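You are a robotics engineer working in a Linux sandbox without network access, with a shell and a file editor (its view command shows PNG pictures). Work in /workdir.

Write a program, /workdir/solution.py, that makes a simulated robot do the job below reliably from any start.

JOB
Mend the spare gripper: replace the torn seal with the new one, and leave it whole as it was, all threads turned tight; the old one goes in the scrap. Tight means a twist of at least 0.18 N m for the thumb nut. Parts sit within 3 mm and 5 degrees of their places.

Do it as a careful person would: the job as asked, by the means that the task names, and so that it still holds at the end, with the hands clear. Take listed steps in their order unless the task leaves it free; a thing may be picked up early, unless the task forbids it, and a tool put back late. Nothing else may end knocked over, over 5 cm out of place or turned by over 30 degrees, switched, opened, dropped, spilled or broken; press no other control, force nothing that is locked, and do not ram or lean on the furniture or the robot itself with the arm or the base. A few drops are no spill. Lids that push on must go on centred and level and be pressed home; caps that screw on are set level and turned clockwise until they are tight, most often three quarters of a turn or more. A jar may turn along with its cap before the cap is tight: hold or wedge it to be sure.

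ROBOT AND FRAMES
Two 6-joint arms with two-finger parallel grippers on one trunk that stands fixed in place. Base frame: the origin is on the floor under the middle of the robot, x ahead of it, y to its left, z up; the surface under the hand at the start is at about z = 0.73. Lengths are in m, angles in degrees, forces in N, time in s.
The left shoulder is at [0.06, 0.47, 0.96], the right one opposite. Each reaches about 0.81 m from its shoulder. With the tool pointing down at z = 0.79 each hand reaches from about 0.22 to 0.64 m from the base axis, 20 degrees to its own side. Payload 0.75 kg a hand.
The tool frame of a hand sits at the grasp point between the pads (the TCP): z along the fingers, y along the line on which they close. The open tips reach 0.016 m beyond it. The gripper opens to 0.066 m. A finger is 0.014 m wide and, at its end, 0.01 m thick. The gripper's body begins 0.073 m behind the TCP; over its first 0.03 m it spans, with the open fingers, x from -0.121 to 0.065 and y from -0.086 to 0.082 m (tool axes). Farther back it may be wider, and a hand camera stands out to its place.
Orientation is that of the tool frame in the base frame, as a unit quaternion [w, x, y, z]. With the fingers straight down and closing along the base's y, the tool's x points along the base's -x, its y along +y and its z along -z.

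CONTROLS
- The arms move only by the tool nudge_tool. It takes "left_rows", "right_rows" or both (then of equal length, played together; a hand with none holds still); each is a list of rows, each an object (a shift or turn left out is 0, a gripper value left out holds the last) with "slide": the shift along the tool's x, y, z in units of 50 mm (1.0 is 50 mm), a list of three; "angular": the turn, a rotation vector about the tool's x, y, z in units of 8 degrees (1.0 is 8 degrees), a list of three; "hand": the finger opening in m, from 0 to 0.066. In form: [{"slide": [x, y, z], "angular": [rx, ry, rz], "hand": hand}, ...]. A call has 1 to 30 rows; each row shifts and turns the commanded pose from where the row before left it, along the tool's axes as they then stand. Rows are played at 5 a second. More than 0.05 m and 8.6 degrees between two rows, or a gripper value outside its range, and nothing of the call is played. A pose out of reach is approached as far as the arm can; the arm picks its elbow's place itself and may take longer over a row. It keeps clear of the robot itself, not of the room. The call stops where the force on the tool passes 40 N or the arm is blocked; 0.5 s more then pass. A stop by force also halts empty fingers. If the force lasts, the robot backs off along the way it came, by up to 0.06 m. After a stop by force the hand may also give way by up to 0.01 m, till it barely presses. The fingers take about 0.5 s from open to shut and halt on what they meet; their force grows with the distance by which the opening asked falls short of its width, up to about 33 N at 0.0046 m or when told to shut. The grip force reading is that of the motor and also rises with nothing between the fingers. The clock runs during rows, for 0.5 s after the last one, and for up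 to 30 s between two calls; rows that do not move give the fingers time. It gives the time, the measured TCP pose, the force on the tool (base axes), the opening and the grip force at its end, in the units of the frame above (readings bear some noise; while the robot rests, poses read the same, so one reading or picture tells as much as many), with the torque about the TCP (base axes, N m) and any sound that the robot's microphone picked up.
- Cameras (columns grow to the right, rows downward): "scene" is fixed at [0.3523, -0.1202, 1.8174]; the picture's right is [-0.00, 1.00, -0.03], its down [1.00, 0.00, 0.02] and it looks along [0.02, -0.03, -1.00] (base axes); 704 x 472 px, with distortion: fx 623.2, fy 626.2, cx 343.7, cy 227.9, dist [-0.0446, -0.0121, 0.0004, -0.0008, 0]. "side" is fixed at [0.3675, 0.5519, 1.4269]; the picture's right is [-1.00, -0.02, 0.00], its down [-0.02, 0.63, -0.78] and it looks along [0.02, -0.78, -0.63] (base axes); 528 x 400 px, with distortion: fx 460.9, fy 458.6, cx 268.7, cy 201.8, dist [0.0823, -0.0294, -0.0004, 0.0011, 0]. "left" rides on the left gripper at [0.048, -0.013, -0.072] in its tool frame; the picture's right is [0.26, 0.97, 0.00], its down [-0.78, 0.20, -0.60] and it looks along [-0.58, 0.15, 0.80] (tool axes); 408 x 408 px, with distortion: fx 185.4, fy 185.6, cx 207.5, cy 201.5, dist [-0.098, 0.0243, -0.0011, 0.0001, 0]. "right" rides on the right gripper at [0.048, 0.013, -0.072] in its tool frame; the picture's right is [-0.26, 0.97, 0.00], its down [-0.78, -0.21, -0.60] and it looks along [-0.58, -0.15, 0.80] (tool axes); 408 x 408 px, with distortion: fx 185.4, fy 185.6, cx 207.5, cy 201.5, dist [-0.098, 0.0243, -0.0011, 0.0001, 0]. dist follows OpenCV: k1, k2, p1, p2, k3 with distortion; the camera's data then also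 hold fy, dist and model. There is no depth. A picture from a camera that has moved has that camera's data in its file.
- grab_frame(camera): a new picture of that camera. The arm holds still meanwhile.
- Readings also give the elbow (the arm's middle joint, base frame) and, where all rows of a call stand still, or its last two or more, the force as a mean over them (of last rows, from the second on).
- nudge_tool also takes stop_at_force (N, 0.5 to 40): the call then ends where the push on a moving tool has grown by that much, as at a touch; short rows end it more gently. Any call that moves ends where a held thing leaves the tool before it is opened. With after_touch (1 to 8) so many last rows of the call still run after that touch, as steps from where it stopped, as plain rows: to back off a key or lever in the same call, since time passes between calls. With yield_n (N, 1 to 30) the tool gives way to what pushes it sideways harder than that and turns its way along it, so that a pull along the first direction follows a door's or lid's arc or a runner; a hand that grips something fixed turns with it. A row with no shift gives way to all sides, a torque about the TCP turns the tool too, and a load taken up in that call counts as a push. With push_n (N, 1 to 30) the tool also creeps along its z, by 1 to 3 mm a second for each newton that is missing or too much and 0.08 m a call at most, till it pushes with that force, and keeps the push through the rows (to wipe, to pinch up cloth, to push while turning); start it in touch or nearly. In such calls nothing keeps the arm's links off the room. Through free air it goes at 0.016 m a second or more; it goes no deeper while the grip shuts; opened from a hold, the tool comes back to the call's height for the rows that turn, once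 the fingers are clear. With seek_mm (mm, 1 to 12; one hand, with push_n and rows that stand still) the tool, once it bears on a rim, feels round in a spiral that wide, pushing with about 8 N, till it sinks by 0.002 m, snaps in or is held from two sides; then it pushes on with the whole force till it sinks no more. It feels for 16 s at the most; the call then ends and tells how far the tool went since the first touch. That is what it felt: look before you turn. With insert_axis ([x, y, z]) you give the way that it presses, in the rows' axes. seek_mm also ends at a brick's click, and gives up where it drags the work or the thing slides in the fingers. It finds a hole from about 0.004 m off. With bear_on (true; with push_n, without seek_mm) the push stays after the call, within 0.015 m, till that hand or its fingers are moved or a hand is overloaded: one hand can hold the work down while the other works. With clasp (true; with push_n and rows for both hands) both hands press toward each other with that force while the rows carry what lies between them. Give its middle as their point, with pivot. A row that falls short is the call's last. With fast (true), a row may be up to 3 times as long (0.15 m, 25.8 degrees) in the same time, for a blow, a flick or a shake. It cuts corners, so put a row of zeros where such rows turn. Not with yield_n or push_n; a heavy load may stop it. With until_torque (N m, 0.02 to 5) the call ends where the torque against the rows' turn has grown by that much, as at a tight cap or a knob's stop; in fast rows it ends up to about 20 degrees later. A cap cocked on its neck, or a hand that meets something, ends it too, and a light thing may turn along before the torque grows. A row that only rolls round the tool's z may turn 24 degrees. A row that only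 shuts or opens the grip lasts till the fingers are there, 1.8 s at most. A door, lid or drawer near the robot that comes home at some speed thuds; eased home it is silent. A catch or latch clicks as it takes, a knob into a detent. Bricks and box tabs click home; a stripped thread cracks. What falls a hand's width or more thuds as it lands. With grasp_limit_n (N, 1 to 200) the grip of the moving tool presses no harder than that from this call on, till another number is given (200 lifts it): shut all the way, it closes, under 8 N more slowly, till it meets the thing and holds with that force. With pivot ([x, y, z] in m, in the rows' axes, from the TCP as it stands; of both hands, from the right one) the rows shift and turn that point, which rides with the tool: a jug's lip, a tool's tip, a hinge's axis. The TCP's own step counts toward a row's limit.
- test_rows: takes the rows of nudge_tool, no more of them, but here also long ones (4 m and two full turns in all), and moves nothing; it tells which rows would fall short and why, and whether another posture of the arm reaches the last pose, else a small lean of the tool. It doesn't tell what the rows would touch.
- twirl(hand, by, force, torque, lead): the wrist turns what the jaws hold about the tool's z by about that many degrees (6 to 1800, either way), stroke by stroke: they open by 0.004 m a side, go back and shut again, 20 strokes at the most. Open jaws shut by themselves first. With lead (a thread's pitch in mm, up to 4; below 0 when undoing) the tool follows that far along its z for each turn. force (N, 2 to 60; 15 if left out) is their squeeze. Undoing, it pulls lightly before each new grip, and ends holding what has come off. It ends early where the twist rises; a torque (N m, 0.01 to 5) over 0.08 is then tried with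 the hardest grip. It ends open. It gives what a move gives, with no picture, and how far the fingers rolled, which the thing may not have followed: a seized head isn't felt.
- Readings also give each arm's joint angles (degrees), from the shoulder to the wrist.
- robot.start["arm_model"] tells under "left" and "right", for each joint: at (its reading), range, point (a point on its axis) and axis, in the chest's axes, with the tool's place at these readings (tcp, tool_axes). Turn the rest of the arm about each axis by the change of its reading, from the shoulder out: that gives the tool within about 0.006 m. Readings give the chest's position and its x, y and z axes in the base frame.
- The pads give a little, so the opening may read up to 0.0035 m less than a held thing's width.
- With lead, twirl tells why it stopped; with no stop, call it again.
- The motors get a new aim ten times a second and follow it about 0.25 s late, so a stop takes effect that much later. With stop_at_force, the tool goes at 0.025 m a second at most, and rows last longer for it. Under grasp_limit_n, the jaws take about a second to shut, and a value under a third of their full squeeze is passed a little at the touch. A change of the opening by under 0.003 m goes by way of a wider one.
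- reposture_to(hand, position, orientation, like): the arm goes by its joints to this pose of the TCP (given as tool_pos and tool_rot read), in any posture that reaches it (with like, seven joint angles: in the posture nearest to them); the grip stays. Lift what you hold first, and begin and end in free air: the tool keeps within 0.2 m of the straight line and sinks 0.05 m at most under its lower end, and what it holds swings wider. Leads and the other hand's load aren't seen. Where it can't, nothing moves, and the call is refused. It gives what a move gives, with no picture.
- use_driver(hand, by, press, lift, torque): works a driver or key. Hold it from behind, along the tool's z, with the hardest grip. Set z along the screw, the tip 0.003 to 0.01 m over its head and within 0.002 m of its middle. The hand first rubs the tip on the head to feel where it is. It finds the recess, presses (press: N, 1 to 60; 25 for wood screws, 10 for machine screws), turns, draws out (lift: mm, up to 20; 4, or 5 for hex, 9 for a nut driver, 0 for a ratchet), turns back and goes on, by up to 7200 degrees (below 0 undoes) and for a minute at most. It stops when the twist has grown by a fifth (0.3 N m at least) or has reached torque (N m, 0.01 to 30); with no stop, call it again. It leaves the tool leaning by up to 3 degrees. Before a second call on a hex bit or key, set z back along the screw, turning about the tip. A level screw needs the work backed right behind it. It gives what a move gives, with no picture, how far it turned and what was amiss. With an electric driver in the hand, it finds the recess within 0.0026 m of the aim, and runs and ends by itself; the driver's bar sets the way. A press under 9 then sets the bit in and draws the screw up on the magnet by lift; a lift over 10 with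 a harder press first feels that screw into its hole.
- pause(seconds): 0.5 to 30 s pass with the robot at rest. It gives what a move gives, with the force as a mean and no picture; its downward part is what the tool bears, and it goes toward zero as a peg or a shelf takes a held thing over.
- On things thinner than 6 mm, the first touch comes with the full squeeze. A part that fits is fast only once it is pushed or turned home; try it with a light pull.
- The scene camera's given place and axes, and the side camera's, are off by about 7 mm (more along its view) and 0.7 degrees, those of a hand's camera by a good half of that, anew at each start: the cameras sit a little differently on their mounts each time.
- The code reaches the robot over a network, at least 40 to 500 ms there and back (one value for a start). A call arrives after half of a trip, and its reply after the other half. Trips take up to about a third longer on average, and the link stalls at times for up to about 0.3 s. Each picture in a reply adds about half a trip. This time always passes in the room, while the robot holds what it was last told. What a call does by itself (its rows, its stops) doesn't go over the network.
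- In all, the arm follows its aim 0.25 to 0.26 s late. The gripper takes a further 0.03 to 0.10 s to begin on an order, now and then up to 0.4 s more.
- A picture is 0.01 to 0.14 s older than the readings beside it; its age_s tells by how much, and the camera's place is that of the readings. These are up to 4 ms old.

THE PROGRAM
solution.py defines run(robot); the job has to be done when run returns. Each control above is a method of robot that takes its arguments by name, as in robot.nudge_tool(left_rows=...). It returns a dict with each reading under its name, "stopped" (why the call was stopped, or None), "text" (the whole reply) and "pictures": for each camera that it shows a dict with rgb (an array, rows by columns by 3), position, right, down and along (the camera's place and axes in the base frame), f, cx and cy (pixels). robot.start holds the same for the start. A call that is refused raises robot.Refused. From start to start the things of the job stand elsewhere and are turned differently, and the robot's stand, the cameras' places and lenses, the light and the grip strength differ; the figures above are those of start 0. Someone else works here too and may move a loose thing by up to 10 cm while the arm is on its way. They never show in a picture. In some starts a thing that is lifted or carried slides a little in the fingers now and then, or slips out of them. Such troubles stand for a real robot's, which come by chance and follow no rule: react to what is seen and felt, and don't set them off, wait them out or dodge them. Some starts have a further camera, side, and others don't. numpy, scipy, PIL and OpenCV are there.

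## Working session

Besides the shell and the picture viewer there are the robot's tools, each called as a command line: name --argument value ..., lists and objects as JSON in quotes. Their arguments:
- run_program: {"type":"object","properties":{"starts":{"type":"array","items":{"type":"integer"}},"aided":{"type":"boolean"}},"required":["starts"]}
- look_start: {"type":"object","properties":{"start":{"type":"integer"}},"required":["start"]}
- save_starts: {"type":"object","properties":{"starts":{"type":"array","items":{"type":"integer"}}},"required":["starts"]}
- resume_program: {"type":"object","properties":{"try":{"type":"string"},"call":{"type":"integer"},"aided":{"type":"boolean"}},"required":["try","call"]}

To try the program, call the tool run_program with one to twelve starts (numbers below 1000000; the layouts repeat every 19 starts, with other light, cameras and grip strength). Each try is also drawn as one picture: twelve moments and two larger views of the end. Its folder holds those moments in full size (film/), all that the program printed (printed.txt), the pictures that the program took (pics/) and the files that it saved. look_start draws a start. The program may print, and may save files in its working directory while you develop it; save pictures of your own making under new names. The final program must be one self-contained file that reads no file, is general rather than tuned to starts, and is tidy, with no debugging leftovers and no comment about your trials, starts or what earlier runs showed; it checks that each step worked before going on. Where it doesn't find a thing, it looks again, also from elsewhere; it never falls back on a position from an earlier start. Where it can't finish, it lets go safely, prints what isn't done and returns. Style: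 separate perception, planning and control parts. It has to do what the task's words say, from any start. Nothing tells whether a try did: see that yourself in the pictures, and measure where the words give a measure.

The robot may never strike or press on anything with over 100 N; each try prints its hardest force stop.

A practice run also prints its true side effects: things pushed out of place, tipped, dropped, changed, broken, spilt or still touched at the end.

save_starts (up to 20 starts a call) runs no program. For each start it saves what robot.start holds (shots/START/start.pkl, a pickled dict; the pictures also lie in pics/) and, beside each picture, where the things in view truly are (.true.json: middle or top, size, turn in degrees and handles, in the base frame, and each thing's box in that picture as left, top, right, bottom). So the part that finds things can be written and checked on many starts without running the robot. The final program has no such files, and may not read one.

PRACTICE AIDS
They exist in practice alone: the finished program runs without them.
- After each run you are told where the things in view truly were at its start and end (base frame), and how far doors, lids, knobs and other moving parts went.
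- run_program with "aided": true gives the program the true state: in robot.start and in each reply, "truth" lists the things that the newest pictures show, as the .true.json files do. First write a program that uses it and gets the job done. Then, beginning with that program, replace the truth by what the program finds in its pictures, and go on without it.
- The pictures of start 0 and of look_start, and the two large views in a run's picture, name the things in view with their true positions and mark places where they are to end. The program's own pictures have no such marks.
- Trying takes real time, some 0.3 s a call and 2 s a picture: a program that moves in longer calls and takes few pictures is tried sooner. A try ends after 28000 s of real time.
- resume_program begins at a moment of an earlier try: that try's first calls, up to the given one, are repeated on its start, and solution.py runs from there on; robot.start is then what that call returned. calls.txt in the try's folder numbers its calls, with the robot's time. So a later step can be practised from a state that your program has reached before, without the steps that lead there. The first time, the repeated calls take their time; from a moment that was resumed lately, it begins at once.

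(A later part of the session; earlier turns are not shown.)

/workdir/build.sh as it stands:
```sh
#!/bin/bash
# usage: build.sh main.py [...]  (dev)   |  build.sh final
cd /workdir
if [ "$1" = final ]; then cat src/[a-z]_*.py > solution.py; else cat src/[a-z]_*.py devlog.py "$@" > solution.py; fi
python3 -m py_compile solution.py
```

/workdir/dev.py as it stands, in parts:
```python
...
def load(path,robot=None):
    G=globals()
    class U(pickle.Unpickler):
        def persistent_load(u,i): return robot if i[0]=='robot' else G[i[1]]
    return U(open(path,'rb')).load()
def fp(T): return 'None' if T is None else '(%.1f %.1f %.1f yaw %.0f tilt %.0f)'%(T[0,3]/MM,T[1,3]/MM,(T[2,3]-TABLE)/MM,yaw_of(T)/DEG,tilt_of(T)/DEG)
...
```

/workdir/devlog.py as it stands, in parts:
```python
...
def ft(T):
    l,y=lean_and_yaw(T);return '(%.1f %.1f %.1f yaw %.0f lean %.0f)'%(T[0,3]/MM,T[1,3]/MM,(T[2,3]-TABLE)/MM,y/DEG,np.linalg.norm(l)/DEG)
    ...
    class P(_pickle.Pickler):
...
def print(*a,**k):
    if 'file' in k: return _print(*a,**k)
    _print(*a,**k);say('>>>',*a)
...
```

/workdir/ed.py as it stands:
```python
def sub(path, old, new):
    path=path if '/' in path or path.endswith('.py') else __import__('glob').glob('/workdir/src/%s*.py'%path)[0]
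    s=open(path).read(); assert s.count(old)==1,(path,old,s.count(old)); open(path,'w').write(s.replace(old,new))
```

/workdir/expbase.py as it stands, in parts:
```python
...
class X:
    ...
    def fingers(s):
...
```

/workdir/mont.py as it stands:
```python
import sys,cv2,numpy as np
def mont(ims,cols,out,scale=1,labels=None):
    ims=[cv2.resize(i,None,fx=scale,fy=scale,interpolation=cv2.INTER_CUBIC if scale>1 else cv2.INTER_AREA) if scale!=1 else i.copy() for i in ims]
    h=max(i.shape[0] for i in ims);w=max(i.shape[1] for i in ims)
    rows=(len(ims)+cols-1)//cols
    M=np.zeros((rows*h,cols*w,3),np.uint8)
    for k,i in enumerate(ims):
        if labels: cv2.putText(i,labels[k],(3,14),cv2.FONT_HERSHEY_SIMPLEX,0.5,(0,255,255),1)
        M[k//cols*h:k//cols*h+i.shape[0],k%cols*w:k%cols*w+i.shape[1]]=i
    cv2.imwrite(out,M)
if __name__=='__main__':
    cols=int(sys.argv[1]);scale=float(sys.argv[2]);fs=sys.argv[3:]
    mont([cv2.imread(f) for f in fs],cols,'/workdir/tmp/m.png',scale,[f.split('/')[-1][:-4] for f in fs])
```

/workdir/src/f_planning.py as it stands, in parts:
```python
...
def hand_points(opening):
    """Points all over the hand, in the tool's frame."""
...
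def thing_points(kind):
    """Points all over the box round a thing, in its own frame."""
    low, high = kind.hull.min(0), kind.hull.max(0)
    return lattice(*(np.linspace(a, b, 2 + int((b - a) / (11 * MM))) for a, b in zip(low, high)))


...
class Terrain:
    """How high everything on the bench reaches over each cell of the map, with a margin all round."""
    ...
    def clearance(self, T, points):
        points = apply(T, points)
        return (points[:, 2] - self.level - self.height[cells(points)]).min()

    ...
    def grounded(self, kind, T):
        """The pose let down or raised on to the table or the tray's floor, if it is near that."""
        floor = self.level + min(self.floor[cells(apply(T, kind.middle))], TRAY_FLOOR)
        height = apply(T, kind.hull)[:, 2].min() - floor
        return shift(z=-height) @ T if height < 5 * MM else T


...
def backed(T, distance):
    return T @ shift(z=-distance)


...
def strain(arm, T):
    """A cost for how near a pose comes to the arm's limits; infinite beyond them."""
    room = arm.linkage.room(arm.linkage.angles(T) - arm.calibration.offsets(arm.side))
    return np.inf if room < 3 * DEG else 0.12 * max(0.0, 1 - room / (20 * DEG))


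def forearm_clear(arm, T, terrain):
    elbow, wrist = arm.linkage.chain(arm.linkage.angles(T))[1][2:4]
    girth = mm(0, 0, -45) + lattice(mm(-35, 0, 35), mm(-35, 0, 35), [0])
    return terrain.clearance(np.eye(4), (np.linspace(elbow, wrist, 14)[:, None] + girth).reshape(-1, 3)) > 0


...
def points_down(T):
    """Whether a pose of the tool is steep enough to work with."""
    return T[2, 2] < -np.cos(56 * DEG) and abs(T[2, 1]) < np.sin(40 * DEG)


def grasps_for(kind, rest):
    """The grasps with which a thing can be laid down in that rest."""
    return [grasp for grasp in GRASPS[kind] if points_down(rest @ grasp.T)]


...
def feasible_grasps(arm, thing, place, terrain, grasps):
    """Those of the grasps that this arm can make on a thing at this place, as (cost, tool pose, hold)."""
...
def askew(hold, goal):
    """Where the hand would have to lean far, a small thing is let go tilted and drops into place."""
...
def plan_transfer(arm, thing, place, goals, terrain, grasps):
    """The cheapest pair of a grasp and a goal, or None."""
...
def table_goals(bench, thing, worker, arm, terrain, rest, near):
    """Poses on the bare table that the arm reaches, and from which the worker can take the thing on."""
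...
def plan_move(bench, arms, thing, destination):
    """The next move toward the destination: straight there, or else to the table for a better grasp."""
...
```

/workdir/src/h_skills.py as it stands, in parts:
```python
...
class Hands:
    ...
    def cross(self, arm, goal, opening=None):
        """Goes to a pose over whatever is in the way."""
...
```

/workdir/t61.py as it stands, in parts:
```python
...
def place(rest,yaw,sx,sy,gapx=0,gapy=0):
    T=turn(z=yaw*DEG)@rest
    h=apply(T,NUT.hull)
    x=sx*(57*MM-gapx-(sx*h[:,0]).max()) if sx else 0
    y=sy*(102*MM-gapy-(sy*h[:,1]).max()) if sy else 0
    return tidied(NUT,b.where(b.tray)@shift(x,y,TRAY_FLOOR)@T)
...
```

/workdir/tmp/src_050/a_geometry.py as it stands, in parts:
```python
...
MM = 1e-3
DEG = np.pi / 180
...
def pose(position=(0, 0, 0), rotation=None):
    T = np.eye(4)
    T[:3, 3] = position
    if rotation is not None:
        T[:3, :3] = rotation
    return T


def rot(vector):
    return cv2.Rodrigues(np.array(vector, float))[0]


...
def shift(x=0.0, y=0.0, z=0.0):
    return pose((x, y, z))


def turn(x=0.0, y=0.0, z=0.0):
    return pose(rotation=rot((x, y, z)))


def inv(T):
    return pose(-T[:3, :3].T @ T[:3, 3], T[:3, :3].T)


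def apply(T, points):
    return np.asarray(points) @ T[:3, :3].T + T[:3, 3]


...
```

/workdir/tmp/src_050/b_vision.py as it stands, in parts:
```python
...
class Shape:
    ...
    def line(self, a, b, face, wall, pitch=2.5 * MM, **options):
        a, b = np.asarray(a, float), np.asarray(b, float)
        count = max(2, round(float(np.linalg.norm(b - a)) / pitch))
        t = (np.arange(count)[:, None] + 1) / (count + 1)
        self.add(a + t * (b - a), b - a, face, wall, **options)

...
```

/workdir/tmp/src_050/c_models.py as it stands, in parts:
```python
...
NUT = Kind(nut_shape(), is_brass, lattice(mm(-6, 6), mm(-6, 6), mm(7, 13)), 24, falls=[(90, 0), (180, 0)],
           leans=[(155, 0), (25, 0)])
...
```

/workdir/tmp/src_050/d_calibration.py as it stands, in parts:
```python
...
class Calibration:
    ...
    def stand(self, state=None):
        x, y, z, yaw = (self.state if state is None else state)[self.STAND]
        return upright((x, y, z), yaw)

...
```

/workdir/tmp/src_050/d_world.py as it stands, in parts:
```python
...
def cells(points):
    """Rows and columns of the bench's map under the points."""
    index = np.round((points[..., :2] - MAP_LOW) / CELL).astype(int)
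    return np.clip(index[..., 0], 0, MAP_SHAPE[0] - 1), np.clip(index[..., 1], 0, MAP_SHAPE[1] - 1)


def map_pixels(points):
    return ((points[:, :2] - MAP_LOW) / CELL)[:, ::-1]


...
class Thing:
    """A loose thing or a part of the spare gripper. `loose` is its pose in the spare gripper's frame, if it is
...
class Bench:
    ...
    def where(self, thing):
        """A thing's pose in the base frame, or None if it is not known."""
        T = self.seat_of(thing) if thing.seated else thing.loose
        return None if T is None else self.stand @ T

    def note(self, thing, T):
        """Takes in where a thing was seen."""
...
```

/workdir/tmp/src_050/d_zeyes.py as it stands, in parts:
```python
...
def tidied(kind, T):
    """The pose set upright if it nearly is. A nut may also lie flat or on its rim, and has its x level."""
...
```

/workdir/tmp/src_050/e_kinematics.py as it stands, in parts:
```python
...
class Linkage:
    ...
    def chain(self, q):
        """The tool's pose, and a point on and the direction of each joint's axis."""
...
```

```bash
cd /workdir && ls runs/052_start2/*.pkl && cat > t65.py <<'E'
from dev import *
import time
class R: pass
job=load(sys.argv[1] if len(sys.argv)>1 else '/workdir/runs/052_start2/ck_12.pkl',R())[1]
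b=job.bench;arm=job.arms[0];nut=b.nuts[0];Thing.found_again=False
if __name__=='__main__':
    T=tidied(NUT,shift(.329,-.481,b.level)@NUT.rests[2]);b.note(nut,T);nut.tried=[]
    ter=Terrain(b,nut);place=ter.grounded(NUT,b.where(nut))
    print([fp(b.where(t)) for t in b.things], fp(b.plate.spot), fp(b.seal.spot))
    for k,rest in enumerate(NUT.rests):
        gs=grasps_for(NUT,rest)
        for a in job.arms:
            fg=list(feasible_grasps(a,nut,place,ter,gs))
            if not fg: print(k,a.side,'no grasp');continue
            t=time.time();goals=table_goals(b,nut,arm,a,ter,rest,place[:3,3]);t1=time.time()
            p=plan_transfer(a,nut,place,goals,ter,gs)
            print(k,a.side,len(fg),'grasps',len(goals),'goals',len({tuple(np.round(apply(g,NUT.middle)[:2],3)) for c,g in goals}),'spots',p and (fp(p.goal),p.cost),'%.1f %.1f'%(t1-t,time.time()-t1))
            if k==1:
                for c,g in goals[:200:8]: print('    %.2f'%c,fp(g))
E
python3 t65.py; SRC=/workdir/tmp/src_046 python3 t65.py | grep -v "^    "
```

```text
runs/052_start2/ck_00.pkl
runs/052_start2/ck_12.pkl
runs/052_start2/log.pkl
['(502.7 -277.5 -0.5 yaw -30 tilt 0)', '(491.7 -189.7 -0.5 yaw 180 tilt 0)', '(329.0 -481.0 15.5 yaw 0 tilt 180)', '(357.4 -238.9 130.5 yaw 1 tilt 0)', '(356.1 -176.0 121.5 yaw 1 tilt 0)', '(356.1 -176.0 111.5 yaw 1 tilt 0)', '(363.6 42.2 13.5 yaw 4 tilt 0)', '(453.6 -441.8 -0.5 yaw 2 tilt 0)'] (310.0 -360.0 -1.5 yaw -165 tilt 0) (290.0 0.0 -1.5 yaw 0 tilt 0)
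0 right no grasp
0 left no grasp
1 right 5 grasps 152 goals 68 spots None 6.5 0.1
    0.25 (322.0 -500.0 11.6 yaw 90 tilt 90)
    0.35 (330.0 -488.0 11.6 yaw 180 tilt 90)
    0.40 (310.0 -508.0 11.6 yaw 180 tilt 90)
    0.48 (310.0 -528.0 11.6 yaw 180 tilt 90)
    0.54 (322.0 -480.0 11.6 yaw 90 tilt 90)
    0.58 (580.0 -538.0 11.6 yaw 180 tilt 90)
    0.62 (303.1 -484.0 11.6 yaw 120 tilt 90)
    0.64 (600.0 -538.0 11.6 yaw 180 tilt 90)
    0.70 (303.1 -524.0 11.6 yaw 120 tilt 90)
    0.74 (290.0 -528.0 11.6 yaw 180 tilt 90)
    0.77 (266.0 -476.9 11.6 yaw 150 tilt 90)
    0.78 (350.0 -548.0 11.6 yaw 180 tilt 90)
    0.81 (596.9 -466.0 11.6 yaw -60 tilt 90)
    0.85 (576.9 -426.0 11.6 yaw -60 tilt 90)
    0.86 (283.1 -544.0 11.6 yaw 120 tilt 90)
    0.89 (604.0 -536.9 11.6 yaw -150 tilt 90)
    0.91 (596.9 -514.0 11.6 yaw -120 tilt 90)
    0.94 (586.9 -534.0 11.6 yaw -120 tilt 90)
    0.98 (410.0 -272.0 11.6 yaw 0 tilt 90)
1 left no grasp
2 right 130 grasps 264 goals 22 spots ('(329.0 -480.6 17.0 yaw 120 tilt 172)', np.float64(0.5492509726570313)) 5.8 0.0
2 left no grasp
['(502.7 -277.5 -0.5 yaw -30 tilt 0)', '(491.7 -189.7 -0.5 yaw 180 tilt 0)', '(329.0 -481.0 15.5 yaw 0 tilt 180)', '(357.4 -238.9 130.5 yaw 1 tilt 0)', '(356.1 -176.0 121.5 yaw 1 tilt 0)', '(356.1 -176.0 111.5 yaw 1 tilt 0)', '(363.6 42.2 13.5 yaw 4 tilt 0)', '(453.6 -441.8 -0.5 yaw 2 tilt 0)'] (310.0 -360.0 -1.5 yaw -165 tilt 0) (290.0 0.0 -1.5 yaw 0 tilt 0)
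0 right no grasp
0 left no grasp
1 right 5 grasps 152 goals 68 spots None 5.8 0.1
1 left no grasp
2 right 90 grasps 264 goals 22 spots ('(329.0 -480.6 17.0 yaw 120 tilt 172)', np.float64(0.5492509726570313)) 4.2 0.0
2 left no grasp
```

```bash
cd /workdir && cat > t66.py <<'E'
from t65 import *
from collections import Counter
T=tidied(NUT,shift(.329,-.481,b.level)@NUT.rests[2]);b.note(nut,T);nut.tried=[]
ter=Terrain(b,nut);place=ter.grounded(NUT,b.where(nut))
rest=NUT.rests[1];gs=grasps_for(NUT,rest)
fg=list(feasible_grasps(arm,nut,place,ter,gs))
goals=table_goals(b,nut,arm,arm,ter,rest,place[:3,3])
for c,T,h in fg:
    why=Counter()
    pts=hand_points(h.grasp.release);back=inv(h.T)
    for gc,g in goals:
        if not points_down(g@back): why['down']+=1;continue
        g2=askew(h,g);G=g2@back
        if strain(arm,G)==np.inf or strain(arm,backed(G,.045))==np.inf: why['strain']+=1;continue
        short=max(0,-ter.clearance(G,pts))
        if short>=.009: why['short']+=1;continue
        G=shift(z=short)@G
        if ter.clearance(backed(G,.03),pts)<=0: why['back']+=1;continue
        if not forearm_clear(arm,G,ter): why['forearm']+=1;continue
        why['ok']+=1
    print('%.2f'%c,ft(T),'xlean %.0f'%(np.arcsin(T[2,0])/DEG),dict(why),'set-down lean %.0f'%(np.arcsin((askew(h,goals[0][1])@back)[2,0])/DEG))
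im=np.uint8(np.clip(ter.height/.15,0,1)*200+55*(~b.bare));im=cv2.cvtColor(im,cv2.COLOR_GRAY2BGR)
im=cv2.resize(im,None,fx=1.5,fy=1.5)
for gc,g in goals:
    p=map_pixels(apply(g,NUT.middle)[None])[0]*1.5;d=g[:2,2][::-1]*8
    cv2.line(im,tuple(np.int32(p)),tuple(np.int32(p+d)),(0,255,0),1)
cv2.imwrite('tmp/m.png',im[::-1,::-1]);print(im.shape)
E
python3 t66.py
```

```text
0.21 (326.7 -472.5 18.1 yaw 105 lean 35) xlean 35 {'strain': 83, 'short': 68, 'back': 1} set-down lean -38
0.21 (329.0 -472.2 18.1 yaw 90 lean 35) xlean 35 {'strain': 83, 'short': 68, 'back': 1} set-down lean -38
0.25 (326.6 -472.1 18.7 yaw -75 lean 35) xlean -35 {'strain': 70, 'short': 82} set-down lean 35
0.24 (329.0 -471.8 18.7 yaw -90 lean 35) xlean -35 {'strain': 70, 'short': 82} set-down lean 35
0.24 (331.4 -472.1 18.7 yaw -105 lean 35) xlean -35 {'strain': 70, 'short': 82} set-down lean 35
(525, 1200, 3)
```

View /workdir/tmp/m.png

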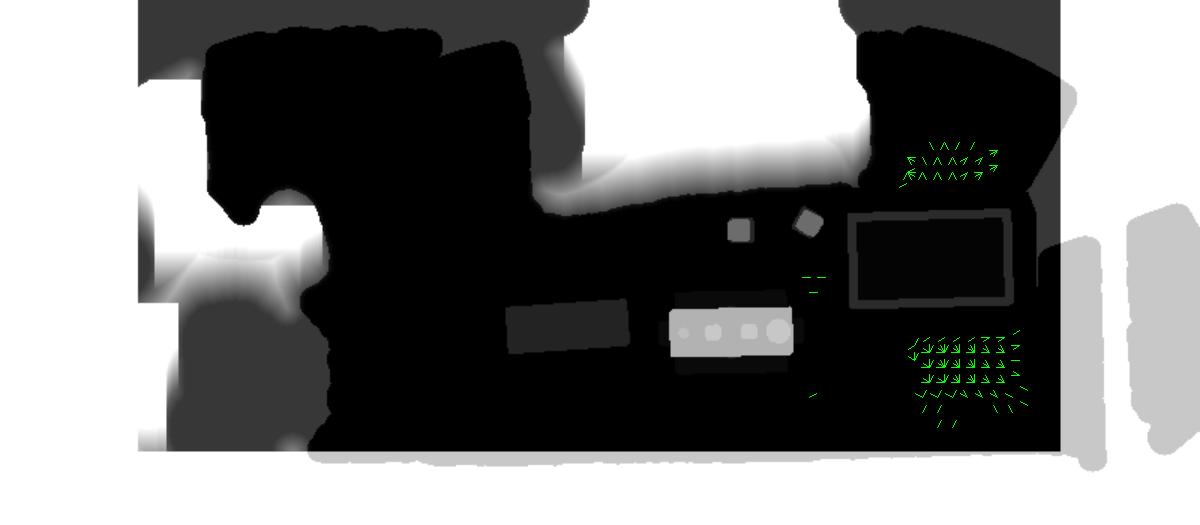

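```bash
cd /workdir && ls runs/*/ck_10.pkl | tail -60 | tr '\n' ' '; nproc; grep -n "import" src/a_geometry.py; grep -ln "plan_move" t*.py
```

```text
runs/033_start5/ck_10.pkl runs/033_start8/ck_10.pkl runs/034_start20/ck_10.pkl runs/034_start25/ck_10.pkl runs/034_start27/ck_10.pkl runs/034_start30/ck_10.pkl runs/034_start33/ck_10.pkl runs/034_start55/ck_10.pkl runs/039_start112/ck_10.pkl runs/039_start113/ck_10.pkl runs/039_start114/ck_10.pkl runs/039_start115/ck_10.pkl runs/039_start116/ck_10.pkl runs/039_start117/ck_10.pkl runs/039_start118/ck_10.pkl runs/039_start119/ck_10.pkl runs/039_start120/ck_10.pkl runs/039_start121/ck_10.pkl runs/039_start122/ck_10.pkl runs/039_start123/ck_10.pkl runs/041_start116/ck_10.pkl runs/041_start120/ck_10.pkl runs/041_start136/ck_10.pkl runs/041_start137/ck_10.pkl runs/041_start16/ck_10.pkl runs/041_start25/ck_10.pkl runs/041_start3/ck_10.pkl runs/042_start116/ck_10.pkl runs/042_start120/ck_10.pkl runs/042_start126/ck_10.pkl runs/042_start136/ck_10.pkl runs/042_start137/ck_10.pkl runs/042_start16/ck_10.pkl runs/042_start25/ck_10.pkl runs/042_start3/ck_10.pkl runs/046_start107/ck_10.pkl runs/046_start112/ck_10.pkl runs/046_start115/ck_10.pkl runs/046_start117/ck_10.pkl runs/046_start118/ck_10.pkl runs/046_start119/ck_10.pkl runs/046_start120/ck_10.pkl runs/046_start129/ck_10.pkl runs/046_start136/ck_10.pkl runs/046_start137/ck_10.pkl runs/046_start16/ck_10.pkl runs/046_start3/ck_10.pkl runs/047_start138/ck_10.pkl runs/047_start139/ck_10.pkl runs/047_start140/ck_10.pkl runs/047_start141/ck_10.pkl runs/047_start142/ck_10.pkl runs/047_start143/ck_10.pkl runs/047_start144/ck_10.pkl runs/047_start145/ck_10.pkl runs/047_start146/ck_10.pkl runs/047_start147/ck_10.pkl runs/047_start148/ck_10.pkl runs/047_start149/ck_10.pkl runs/049_start156/ck_10.pkl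 2
9:from functools import lru_cache, partial
10:from itertools import islice, product, takewhile
12:import cv2
13:import numpy as np
14:from scipy.spatial import ConvexHull
15:from scipy.spatial.transform import Rotation
t12b.py
t20.py
t24.py
t27.py
t33.py
t37.py
t60.py
t8.py
```

```bash
cd /workdir && python3 - <<'E'
from ed import sub
sub('a_geometry',"from itertools import islice, product, takewhile","from itertools import chain, islice, product, takewhile")
sub('f_planning', """    \"\"\"Poses on the bare table that the arm reaches, and from which the worker can take the thing on.\"\"\"
    kind, roomy = thing.kind, Terrain(bench, thing, 10 * MM)
""", """    \"\"\"Poses on the bare table that the arm reaches, and from which the worker can take the thing on. To tip an
    upturned thing on to its side, any pose will do at a pinch.\"\"\"
    kind, roomy = thing.kind, Terrain(bench, thing, 10 * MM)
    tipping = thing.loose is not None and thing.loose[2, 2] < -0.8 < rest[2, 2]
""")
sub('f_planning', """                goals += [(costs[k] + cost, goal) for cost in islice(again, 1)]
""", """                goals += [(costs[k] + cost, goal) for cost in islice(chain(again, [1.0] if tipping else []), 1)]
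""")
E
grep -n "chain" src/*.py
cat > t67.py <<'E'
from dev import *
import time
from multiprocessing import Pool
class R: pass
def case(args):
    run,what,k,seed=args
    Thing.found_again=False
    job=load('/workdir/runs/%s/ck_%s.pkl'%(run,'08' if what=='nut' else '10'),R())[1]
    b=job.bench;th=b.nuts[0] if what=='nut' else b.fingers[0];kind=th.kind
    rng=np.random.default_rng(seed);ter=Terrain(b,th)
    while True:
        p=b.stand[:3,3]+np.r_[rng.normal(0,.11,2),0]
        T=tidied(kind,shift(*p)@turn(z=rng.uniform(0,6.3))@kind.rests[k])
        if ter.empty[cells(apply(T,thing_points(kind)))].min()>.02: break
    b.note(th,T);th.tried=[];out=[];t=time.time()
    for n in range(6):
        pl=plan_move(b,job.arms,th,'seat')
        if pl is None: out.append('NONE');break
        if pl.final: out.append('ok');break
        rest=max(range(len(kind.rests)),key=lambda j:kind.rests[j][2,:3]@pl.goal[2,:3])
        G=pl.goal;R0=kind.rests[rest]
        w=np.cross(G[:3,:3]@R0[2,:3],(0,0,1));G=pose(G[:3,3],rot(w/(np.linalg.norm(w)+1e-9)*np.arcsin(min(1,np.linalg.norm(w))))@G[:3,:3])
        G=shift(*(apply(pl.goal,kind.middle)-apply(G,kind.middle))[:2],b.level-apply(G,kind.hull)[:,2].min())@G
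        b.note(th,tidied(kind,G));out.append('%s%d'%(pl.arm.side[0],rest))
    else: out.append('LOOP')
    return '%s %s %d at %s: %s %.0fs'%(run,what,k,np.round((p-b.stand[:3,3])[:2]*1e3),' '.join(out),time.time()-t)
if __name__=='__main__':
    runs=['047_start%d'%s for s in range(138,150)]+['046_start%d'%s for s in (107,112,129,136,137,16,3,115,117,118,119,120)]
    seen={};
    for r in runs: seen.setdefault(int(r.split('start')[1])%19,r)
    print(sorted(seen))
    what=sys.argv[1];ks=eval(sys.argv[2])
    with Pool(2) as P:
        for s in P.imap(case,[(r,what,k,1000*int(sys.argv[3])+10*l+i) for l,r in sorted(seen.items()) for i,k in enumerate(ks)]): print(s,flush=True)
E
OMP_NUM_THREADS=1 python3 t65.py | grep -v "^    "; OMP_NUM_THREADS=1 timeout 540 python3 t67.py nut "[2]" 1
```

```text
src/a_geometry.py:10:from itertools import chain, islice, product, takewhile
src/e_kinematics.py:29:    def chain(self, q):
src/e_kinematics.py:42:        return self.chain(q)[0]
src/e_kinematics.py:45:        T, points, axes = self.chain(q)
src/f_planning.py:178:    elbow, wrist = arm.linkage.chain(arm.linkage.angles(T))[1][2:4]
src/f_planning.py:332:                goals += [(costs[k] + cost, goal) for cost in islice(chain(again, [1.0] if tipping else []), 1)]
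['(502.7 -277.5 -0.5 yaw -30 tilt 0)', '(491.7 -189.7 -0.5 yaw 180 tilt 0)', '(329.0 -481.0 15.5 yaw 0 tilt 180)', '(357.4 -238.9 130.5 yaw 1 tilt 0)', '(356.1 -176.0 121.5 yaw 1 tilt 0)', '(356.1 -176.0 111.5 yaw 1 tilt 0)', '(363.6 42.2 13.5 yaw 4 tilt 0)', '(453.6 -441.8 -0.5 yaw 2 tilt 0)'] (310.0 -360.0 -1.5 yaw -165 tilt 0) (290.0 0.0 -1.5 yaw 0 tilt 0)
0 right no grasp
0 left no grasp
1 right 5 grasps 1452 goals 121 spots ('(330.0 -472.3 15.8 yaw -0 tilt 107)', np.float64(1.4785436442389024)) 6.6 0.2
1 left no grasp
2 right 130 grasps 264 goals 22 spots ('(329.0 -480.6 17.0 yaw 120 tilt 172)', np.float64(0.5492509726570313)) 5.2 0.0
2 left no grasp
[1, 3, 4, 5, 6, 7, 8, 9, 10, 11, 12, 13, 14, 15, 16, 17]
046_start115 nut 2 at [-120.   61.]: NONE 0s
046_start136 nut 2 at [-86. -33.]: NONE 0s
046_start137 nut 2 at [ -85. -129.]: r1 r0 ok 7s
047_start138 nut 2 at [131. -34.]: r2 r1 r0 ok 21s
047_start139 nut 2 at [ -64. -245.]: r1 r0 ok 8s
047_start140 nut 2 at [ 86. -38.]: NONE 0s
047_start141 nut 2 at [-143.   87.]: l1 r0 ok 4s
047_start142 nut 2 at [ -85. -118.]: r1 r0 ok 7s
047_start143 nut 2 at [ 71. 115.]: l1 r1 r0 ok 13s
047_start144 nut 2 at [128.  26.]: NONE 0s
047_start145 nut 2 at [-59. 135.]: l1 l2 r1 r1 r0 ok 39s
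047_start146 nut 2 at [-133. -224.]: r1 r0 ok 8s
047_start147 nut 2 at [137.  18.]: NONE 0s
047_start148 nut 2 at [-105.  144.]: l1 r0 ok 3s
047_start149 nut 2 at [120.  -1.]: NONE 0s
046_start112 nut 2 at [-122.  128.]: r1 r0 ok 11s
```

```bash
cd /workdir && OMP_NUM_THREADS=1 timeout 570 python3 t67.py nut "[1,1,2,2]" 2 | awk '{c[$(NF-1)]++} /LOOP|r2|l2|r1 r1 r1/ {print} END{for(k in c)print k,c[k]}'
```

```text
046_start115 nut 2 at [-88. -62.]: r2 r1 r0 ok 14s
047_start145 nut 2 at [ 49. 140.]: l1 l2 r1 r1 r0 ok 47s
047_start149 nut 2 at [  61. -122.]: r2 r1 r0 ok 21s
NONE 30
16, 1
ok 34
```

```bash
cd /workdir && OMP_NUM_THREADS=1 timeout 570 python3 t67.py finger "[1,2,3,4]" 3 | awk '{c[$(NF-1)]++} /LOOP/ || NF>11 {print} END{for(k in c)print k,c[k]}'
```

```text
[1, 3, 4, 5, 6, 7, 8, 9, 10, 11, 12, 13, 14, 15, 16, 17]
NONE 36
16, 1
ok 28
```

```bash
cd /workdir && cp -r src tmp/src_053 && ./build.sh x_monkey.py
```

```text
(no output)
```

run_program --starts '[0,2,18,21,19,37,12,7]' --aided true

```text
start 0: the program ran to its end; ended at 1026 s after 439 calls; force stops 0; side effects: none; picture: runs/053_start0/film.png
truly, at the start (base frame, m): seal middle [0.376, 0.017, 0.749], turned -83.0 degrees; cover plate middle [0.414, -0.13, 0.856], turned -90.0 degrees; thumb nut middle [0.414, -0.067, 0.869], turned -90.0 degrees; gripper finger middle [0.414, -0.107, 0.901], turned -90.0 degrees; thumb nut middle [0.414, -0.193, 0.869], turned -90.0 degrees; gripper finger middle [0.414, -0.153, 0.901], turned 90.0 degrees; torn seal middle [0.414, -0.13, 0.847], turned -90.0 degrees; scrap top [0.504, -0.4, 0.733], turned -90.0 degrees; seal block middle [0.376, 0.017, 0.737], turned -83.0 degrees
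truly, at the end (base frame, m): seal middle [0.413, -0.131, 0.847], turned -90.0 degrees; cover plate middle [0.413, -0.13, 0.856], turned -90.0 degrees; thumb nut middle [0.414, -0.067, 0.869], turned -94.0 degrees; gripper finger middle [0.414, -0.107, 0.901], turned -90.0 degrees; thumb nut middle [0.414, -0.193, 0.869], turned 44.0 degrees; gripper finger middle [0.414, -0.153, 0.901], turned 91.0 degrees; torn seal middle [0.502, -0.401, 0.739], turned -90.0 degrees; scrap top [0.5, -0.4, 0.733], turned -90.0 degrees; garnish board middle [0.349, 0.445, 0.803], turned 0.0 degrees; board block middle [0.349, 0.49, 0.743], turned -90.0 degrees; beaker middle [0.514, 0.445, 0.771], turned 90.0 degrees; scrap tray middle [0.5, -0.4, 0.745], turned -90.0 degrees
trying again: the thumb nut slipped out of the jaws
trying again: the thumb nut slipped out of the jaws
trying again: the thumb nut slipped out of the jaws
trying again: the thumb nut is not where it was
trying again: the thumb nut slipped out of the jaws

start 2: the program ran to its end; ended at 1155 s after 449 calls; force stops 0; side effects: none; picture: runs/053_start2/film.png
truly, at the start (base frame, m): seal middle [0.375, 0.037, 0.749], turned -87.0 degrees; cover plate middle [0.364, -0.18, 0.856], turned -90.0 degrees; thumb nut middle [0.364, -0.117, 0.869], turned -90.0 degrees; gripper finger middle [0.364, -0.157, 0.901], turned -90.0 degrees; thumb nut middle [0.364, -0.243, 0.869], turned -90.0 degrees; gripper finger middle [0.364, -0.203, 0.901], turned 90.0 degrees; torn seal middle [0.364, -0.18, 0.847], turned -90.0 degrees; scrap top [0.454, -0.45, 0.733], turned -90.0 degrees; seal block middle [0.375, 0.037, 0.737], turned -87.0 degrees; leaflet middle [0.654, -0.135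, 0.863], turned -85.0 degrees; scrap tray middle [0.454, -0.45, 0.745], turned -90.0 degrees
truly, at the end (base frame, m): seal middle [0.365, -0.18, 0.847], turned -90.0 degrees; cover plate middle [0.363, -0.181, 0.856], turned -90.0 degrees; thumb nut middle [0.364, -0.117, 0.869], turned 67.0 degrees; gripper finger middle [0.364, -0.157, 0.901], turned -90.0 degrees; thumb nut middle [0.364, -0.243, 0.869], turned 102.0 degrees; gripper finger middle [0.364, -0.203, 0.901], turned 90.0 degrees; torn seal middle [0.465, -0.454, 0.739], turned -91.0 degrees; scrap top [0.468, -0.451, 0.733], turned -91.0 degrees; garnish board middle [0.299, 0.395, 0.803], turned 0.0 degrees; board block middle [0.299, 0.44, 0.743], turned -90.0 degrees; scrap tray middle [0.468, -0.451, 0.745], turned -91.0 degrees; seal block middle [0.374, 0.037, 0.737], turned -87.0 degrees
trying again: the thumb nut slipped out of the jaws
trying again: the thumb nut slipped out of the jaws
trying again: the thumb nut slipped out of the jaws
trying again: the thumb nut slipped out of the jaws
trying again: the thumb nut lies otherwise than planned
trying again: the thumb nut is not where it was

start 18: the program ran to its end; ended at 1073 s after 448 calls; force stops 0; side effects: none; picture: runs/053_start18/film.png
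truly, at the start (base frame, m): seal middle [0.415, 0.107, 0.749], turned -129.0 degrees; cover plate middle [0.364, -0.18, 0.856], turned -90.0 degrees; thumb nut middle [0.364, -0.117, 0.869], turned -90.0 degrees; gripper finger middle [0.364, -0.157, 0.901], turned -90.0 degrees; thumb nut middle [0.364, -0.243, 0.869], turned -90.0 degrees; gripper finger middle [0.364, -0.203, 0.901], turned 90.0 degrees; torn seal middle [0.364, -0.18, 0.847], turned -90.0 degrees; scrap top [0.454, -0.45, 0.733], turned -90.0 degrees; garnish board middle [0.299, 0.485, 0.803], turned 0.0 degrees; garnish board middle [0.299, 0.44, 0.803], turned 0.0 degrees; garnish board middle [0.299, 0.395, 0.803], turned 0.0 degrees; beaker middle [0.464, 0.495, 0.771], turned 90.0 degrees; beaker middle [0.464, 0.395, 0.771], turned 90.0 degrees; board block middle [0.299, 0.44, 0.743], turned -90.0 degrees; scrap tray middle [0.454, -0.45, 0.745], turned -90.0 degrees; leaflet middle [0.663, 0.74, 0.863], turned -90.0 degrees
truly, at the end (base frame, m): seal middle [0.364, -0.179, 0.847], turned 90.0 degrees; cover plate middle [0.363, -0.181, 0.856], turned -90.0 degrees; thumb nut middle [0.364, -0.117, 0.869], turned -101.0 degrees; gripper finger middle [0.364, -0.157, 0.901], turned -90.0 degrees; thumb nut middle [0.364, -0.243, 0.869], turned -84.0 degrees; gripper finger middle [0.364, -0.203, 0.901], turned 91.0 degrees; torn seal middle [0.446, -0.449, 0.739], turned -90.0 degrees; scrap top [0.454, -0.45, 0.733], turned -90.0 degrees; garnish board middle [0.299, 0.395, 0.803], turned 0.0 degrees; garnish board middle [0.299, 0.44, 0.803], turned 0.0 degrees; garnish board middle [0.299, 0.485, 0.803], turned 0.0 degrees; board block middle [0.299, 0.44, 0.743], turned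 -90.0 degrees; beaker middle [0.464, 0.395, 0.771], turned 90.0 degrees; beaker middle [0.464, 0.495, 0.771], turned 90.0 degrees; scrap tray middle [0.454, -0.45, 0.745], turned -90.0 degrees; seal block middle [0.415, 0.106, 0.737], turned -129.0 degrees
trying again: the cover plate slipped out of the jaws
trying again: the torn seal slipped out of the jaws
trying again: the cover plate slipped out of the jaws
trying again: the thumb nut slipped out of the jaws

start 21: the program ran to its end; ended at 1259 s after 497 calls; force stops 0; side effects: none; picture: runs/053_start21/film.png
truly, at the start (base frame, m): seal middle [0.375, 0.037, 0.749], turned -87.0 degrees; cover plate middle [0.364, -0.18, 0.856], turned -90.0 degrees; thumb nut middle [0.364, -0.117, 0.869], turned -90.0 degrees; gripper finger middle [0.364, -0.157, 0.901], turned -90.0 degrees; thumb nut middle [0.364, -0.243, 0.869], turned -90.0 degrees; gripper finger middle [0.364, -0.203, 0.901], turned 90.0 degrees; torn seal middle [0.364, -0.18, 0.847], turned -90.0 degrees; scrap top [0.454, -0.45, 0.733], turned -90.0 degrees; seal block middle [0.375, 0.037, 0.737], turned -87.0 degrees; leaflet middle [0.654, -0.135, 0.863], turned -85.0 degrees; scrap tray middle [0.454, -0.45, 0.745], turned -90.0 degrees; garnish board middle [0.299, 0.395, 0.803], turned 0.0 degrees
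truly, at the end (base frame, m): seal middle [0.363, -0.181, 0.847], turned -90.0 degrees; cover plate middle [0.363, -0.181, 0.856], turned -90.0 degrees; thumb nut middle [0.58, -0.517, 0.742], turned -1.0 degrees; gripper finger middle [0.497, -0.265, 0.769], turned -91.0 degrees; thumb nut middle [0.333, -0.494, 0.738], turned 23.0 degrees; gripper finger middle [0.499, -0.142, 0.769], turned 89.0 degrees; torn seal middle [0.454, -0.449, 0.739], turned -90.0 degrees; scrap top [0.451, -0.45, 0.733], turned -90.0 degrees; beaker middle [0.464, 0.395, 0.771], turned 90.0 degrees; scrap tray middle [0.451, -0.45, 0.745], turned -90.0 degrees; seal block middle [0.374, 0.036, 0.737], turned -87.0 degrees
trying again: the thumb nut slipped out of the jaws
trying again: the thumb nut slipped out of the jaws
trying again: the torn seal slipped out of the jaws
trying again: the cover plate slipped out of the jaws
stopped: the thumb nut could not be brought to the seat
not done: thumb nut to the seat
not done: thumb nut to the seat
not done: finger to the seat
not done: finger to the seat

start 19: the program ran to its end; ended at 1105 s after 452 calls; force stops 0; side effects: none; picture: runs/053_start19/film.png
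truly, at the start (base frame, m): seal middle [0.376, 0.017, 0.749], turned -83.0 degrees; cover plate middle [0.414, -0.13, 0.856], turned -90.0 degrees; thumb nut middle [0.414, -0.067, 0.869], turned -90.0 degrees; gripper finger middle [0.414, -0.107, 0.901], turned -90.0 degrees; thumb nut middle [0.414, -0.193, 0.869], turned -90.0 degrees; gripper finger middle [0.414, -0.153, 0.901], turned 90.0 degrees; torn seal middle [0.414, -0.13, 0.847], turned -90.0 degrees; scrap top [0.504, -0.4, 0.733], turned -90.0 degrees; garnish board middle [0.349, 0.535, 0.803], turned 0.0 degrees; garnish board middle [0.349, 0.49, 0.803], turned 0.0 degrees; beaker middle [0.514, 0.545, 0.771], turned 90.0 degrees; garnish board middle [0.349, 0.445, 0.803], turned 0.0 degrees; board block middle [0.349, 0.49, 0.743], turned -90.0 degrees; beaker middle [0.514, 0.445, 0.771], turned 90.0 degrees; leaflet middle [0.713, 0.79, 0.863], turned -90.0 degrees; scrap tray middle [0.504, -0.4, 0.745], turned -90.0 degrees
truly, at the end (base frame, m): seal middle [0.415, -0.13, 0.847], turned -90.0 degrees; cover plate middle [0.414, -0.131, 0.856], turned -90.0 degrees; thumb nut middle [0.414, -0.067, 0.869], turned -80.0 degrees; gripper finger middle [0.414, -0.107, 0.901], turned -89.0 degrees; thumb nut middle [0.414, -0.193, 0.869], turned -60.0 degrees; gripper finger middle [0.414, -0.153, 0.901], turned 90.0 degrees; torn seal middle [0.506, -0.401, 0.739], turned -90.0 degrees; scrap top [0.502, -0.399, 0.733], turned -90.0 degrees; garnish board middle [0.349, 0.445, 0.803], turned 0.0 degrees; garnish board middle [0.349, 0.49, 0.803], turned 0.0 degrees; garnish board middle [0.349, 0.535, 0.803], turned 0.0 degrees; board block middle [0.349, 0.49, 0.743], turned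 -90.0 degrees; beaker middle [0.514, 0.445, 0.771], turned 90.0 degrees; scrap tray middle [0.502, -0.399, 0.745], turned -90.0 degrees; beaker middle [0.514, 0.545, 0.771], turned 90.0 degrees
trying again: the thumb nut slipped out of the jaws
trying again: the thumb nut slipped out of the jaws
trying again: the new seal slipped out of the jaws
trying again: the cover plate slipped out of the jaws
trying again: the cover plate slipped out of the jaws

start 37: the program ran to its end; ended at 923 s after 397 calls; force stops 0; side effects: none; picture: runs/053_start37/film.png
truly, at the start (base frame, m): seal middle [0.415, 0.107, 0.749], turned -129.0 degrees; cover plate middle [0.364, -0.18, 0.856], turned -90.0 degrees; thumb nut middle [0.364, -0.117, 0.869], turned -90.0 degrees; gripper finger middle [0.364, -0.157, 0.901], turned -90.0 degrees; thumb nut middle [0.364, -0.243, 0.869], turned -90.0 degrees; gripper finger middle [0.364, -0.203, 0.901], turned 90.0 degrees; torn seal middle [0.364, -0.18, 0.847], turned -90.0 degrees; scrap top [0.454, -0.45, 0.733], turned -90.0 degrees; seal block middle [0.415, 0.107, 0.737], turned -129.0 degrees; scrap tray middle [0.454, -0.45, 0.745], turned -90.0 degrees; leaflet middle [0.672, -0.092, 0.863], turned -89.0 degrees; garnish board middle [0.299, 0.395, 0.803], turned 0.0 degrees
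truly, at the end (base frame, m): seal middle [0.365, -0.179, 0.847], turned 90.0 degrees; cover plate middle [0.365, -0.18, 0.856], turned -90.0 degrees; thumb nut middle [0.364, -0.117, 0.869], turned -80.0 degrees; gripper finger middle [0.364, -0.157, 0.901], turned -89.0 degrees; thumb nut middle [0.364, -0.243, 0.869], turned -77.0 degrees; gripper finger middle [0.364, -0.203, 0.901], turned 91.0 degrees; torn seal middle [0.453, -0.451, 0.739], turned -90.0 degrees; scrap top [0.452, -0.45, 0.733], turned -90.0 degrees; garnish board middle [0.299, 0.395, 0.803], turned 0.0 degrees; garnish board middle [0.299, 0.44, 0.803], turned 0.0 degrees; garnish board middle [0.299, 0.485, 0.803], turned 0.0 degrees; board block middle [0.299, 0.44, 0.743], turned -90.0 degrees; beaker middle [0.464, 0.395, 0.771], turned 90.0 degrees; beaker middle [0.464, 0.495, 0.771], turned 90.0 degrees; scrap tray middle [0.452, -0.45, 0.745], turned -90.0 degrees; seal block middle [0.413, 0.108, 0.737], turned -129.0 degrees
trying again: the cover plate slipped out of the jaws
trying again: the new seal is not where it was
trying again: the thumb nut slipped out of the jaws

start 12: the program ran to its end; ended at 1004 s after 294 calls; force stops 1, the hardest at 40 N; side effects: none; picture: runs/053_start12/film.png
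truly, at the start (base frame, m): seal middle [0.354, 0.119, 0.749], turned -78.0 degrees; cover plate middle [0.364, -0.13, 0.856], turned -90.0 degrees; thumb nut middle [0.364, -0.067, 0.869], turned -90.0 degrees; gripper finger middle [0.364, -0.107, 0.901], turned -90.0 degrees; thumb nut middle [0.364, -0.193, 0.869], turned -90.0 degrees; gripper finger middle [0.364, -0.153, 0.901], turned 90.0 degrees; torn seal middle [0.364, -0.13, 0.847], turned -90.0 degrees; scrap top [0.454, -0.4, 0.733], turned -90.0 degrees; scrap tray middle [0.454, -0.4, 0.745], turned -90.0 degrees; seal block middle [0.354, 0.119, 0.737], turned -78.0 degrees; leaflet middle [0.645, -0.199, 0.863], turned -87.0 degrees
truly, at the end (base frame, m): seal middle [0.364, -0.129, 0.847], turned -90.0 degrees; cover plate middle [0.305, -0.229, 0.74], turned -106.0 degrees; thumb nut middle [0.564, -0.499, 0.738], turned -143.0 degrees; gripper finger middle [0.498, -0.205, 0.769], turned -90.0 degrees; thumb nut middle [0.473, -0.259, 0.738], turned -114.0 degrees; gripper finger middle [0.333, -0.502, 0.769], turned 31.0 degrees; torn seal middle [0.458, -0.396, 0.739], turned -90.0 degrees; scrap top [0.452, -0.399, 0.733], turned -90.0 degrees; beaker middle [0.464, 0.445, 0.771], turned 90.0 degrees; scrap tray middle [0.452, -0.399, 0.745], turned -90.0 degrees; seal block middle [0.355, 0.12, 0.737], turned -78.0 degrees; leaflet middle [0.645, -0.199, 0.863], turned -87.0 degrees
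trying again: the cover plate slipped out of the jaws
trying again: the cover plate cannot be pushed that way
trying again: the cover plate is not where it was
trying again: there is no way to take the cover plate
trying again: the cover plate is not where it was
trying again: there is no way to take the cover plate
trying again: the cover plate is not where it was
trying again: there is no way to take the cover plate
trying again: there is no way to take the cover plate
trying again: there is no way to take the cover plate
trying again: there is no way to take the cover plate
trying again: there is no way to take the cover plate
trying again: there is no way to take the cover plate
trying again: there is no way to take the cover plate
trying again: there is no way to take the cover plate
trying again: the cover plate is not where it was
trying again: there is no way to take the cover plate
trying again: there is no way to take the cover plate
trying again: there is no way to take the cover plate
trying again: there is no way to take the cover plate
trying again: there is no way to take the cover plate
stopped: the cover plate could not be brought to the seat
not done: cover plate to the seat
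not done: thumb nut to the seat
not done: thumb nut to the seat
not done: finger to the seat
not done: finger to the seat

start 7: the program ran to its end; ended at 1244 s after 515 calls; force stops 0; side effects: none; picture: runs/053_start7/film.png
truly, at the start (base frame, m): seal middle [0.496, 0.031, 0.749], turned -80.0 degrees; cover plate middle [0.364, -0.13, 0.856], turned -90.0 degrees; thumb nut middle [0.364, -0.067, 0.869], turned -90.0 degrees; gripper finger middle [0.364, -0.107, 0.901], turned -90.0 degrees; thumb nut middle [0.364, -0.193, 0.869], turned -90.0 degrees; gripper finger middle [0.364, -0.153, 0.901], turned 90.0 degrees; torn seal middle [0.364, -0.13, 0.847], turned -90.0 degrees; scrap top [0.454, -0.4, 0.733], turned -90.0 degrees; seal block middle [0.496, 0.031, 0.737], turned -80.0 degrees; scrap tray middle [0.454, -0.4, 0.745], turned -90.0 degrees; leaflet middle [0.663, -0.054, 0.863], turned -91.0 degrees
truly, at the end (base frame, m): seal middle [0.364, -0.129, 0.847], turned -90.0 degrees; cover plate middle [0.365, -0.129, 0.856], turned -90.0 degrees; thumb nut middle [0.364, -0.067, 0.869], turned 48.0 degrees; gripper finger middle [0.364, -0.107, 0.901], turned -89.0 degrees; thumb nut middle [0.364, -0.193, 0.869], turned 31.0 degrees; gripper finger middle [0.364, -0.153, 0.901], turned 90.0 degrees; torn seal middle [0.456, -0.4, 0.739], turned -90.0 degrees; scrap top [0.45, -0.4, 0.733], turned -90.0 degrees; garnish board middle [0.299, 0.445, 0.803], turned 0.0 degrees; beaker middle [0.464, 0.445, 0.771], turned 90.0 degrees; board block middle [0.299, 0.49, 0.743], turned -90.0 degrees; scrap tray middle [0.45, -0.4, 0.745], turned -90.0 degrees; beaker middle [0.464, 0.545, 0.771], turned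 90.0 degrees
trying again: the thumb nut slipped out of the jaws
trying again: the thumb nut is not where it was
trying again: the thumb nut slipped out of the jaws
trying again: the thumb nut slipped out of the jaws
trying again: the cover plate slipped out of the jaws
trying again: the thumb nut is not where it was
trying again: the thumb nut is not where it was
trying again: the thumb nut is not where it was
```

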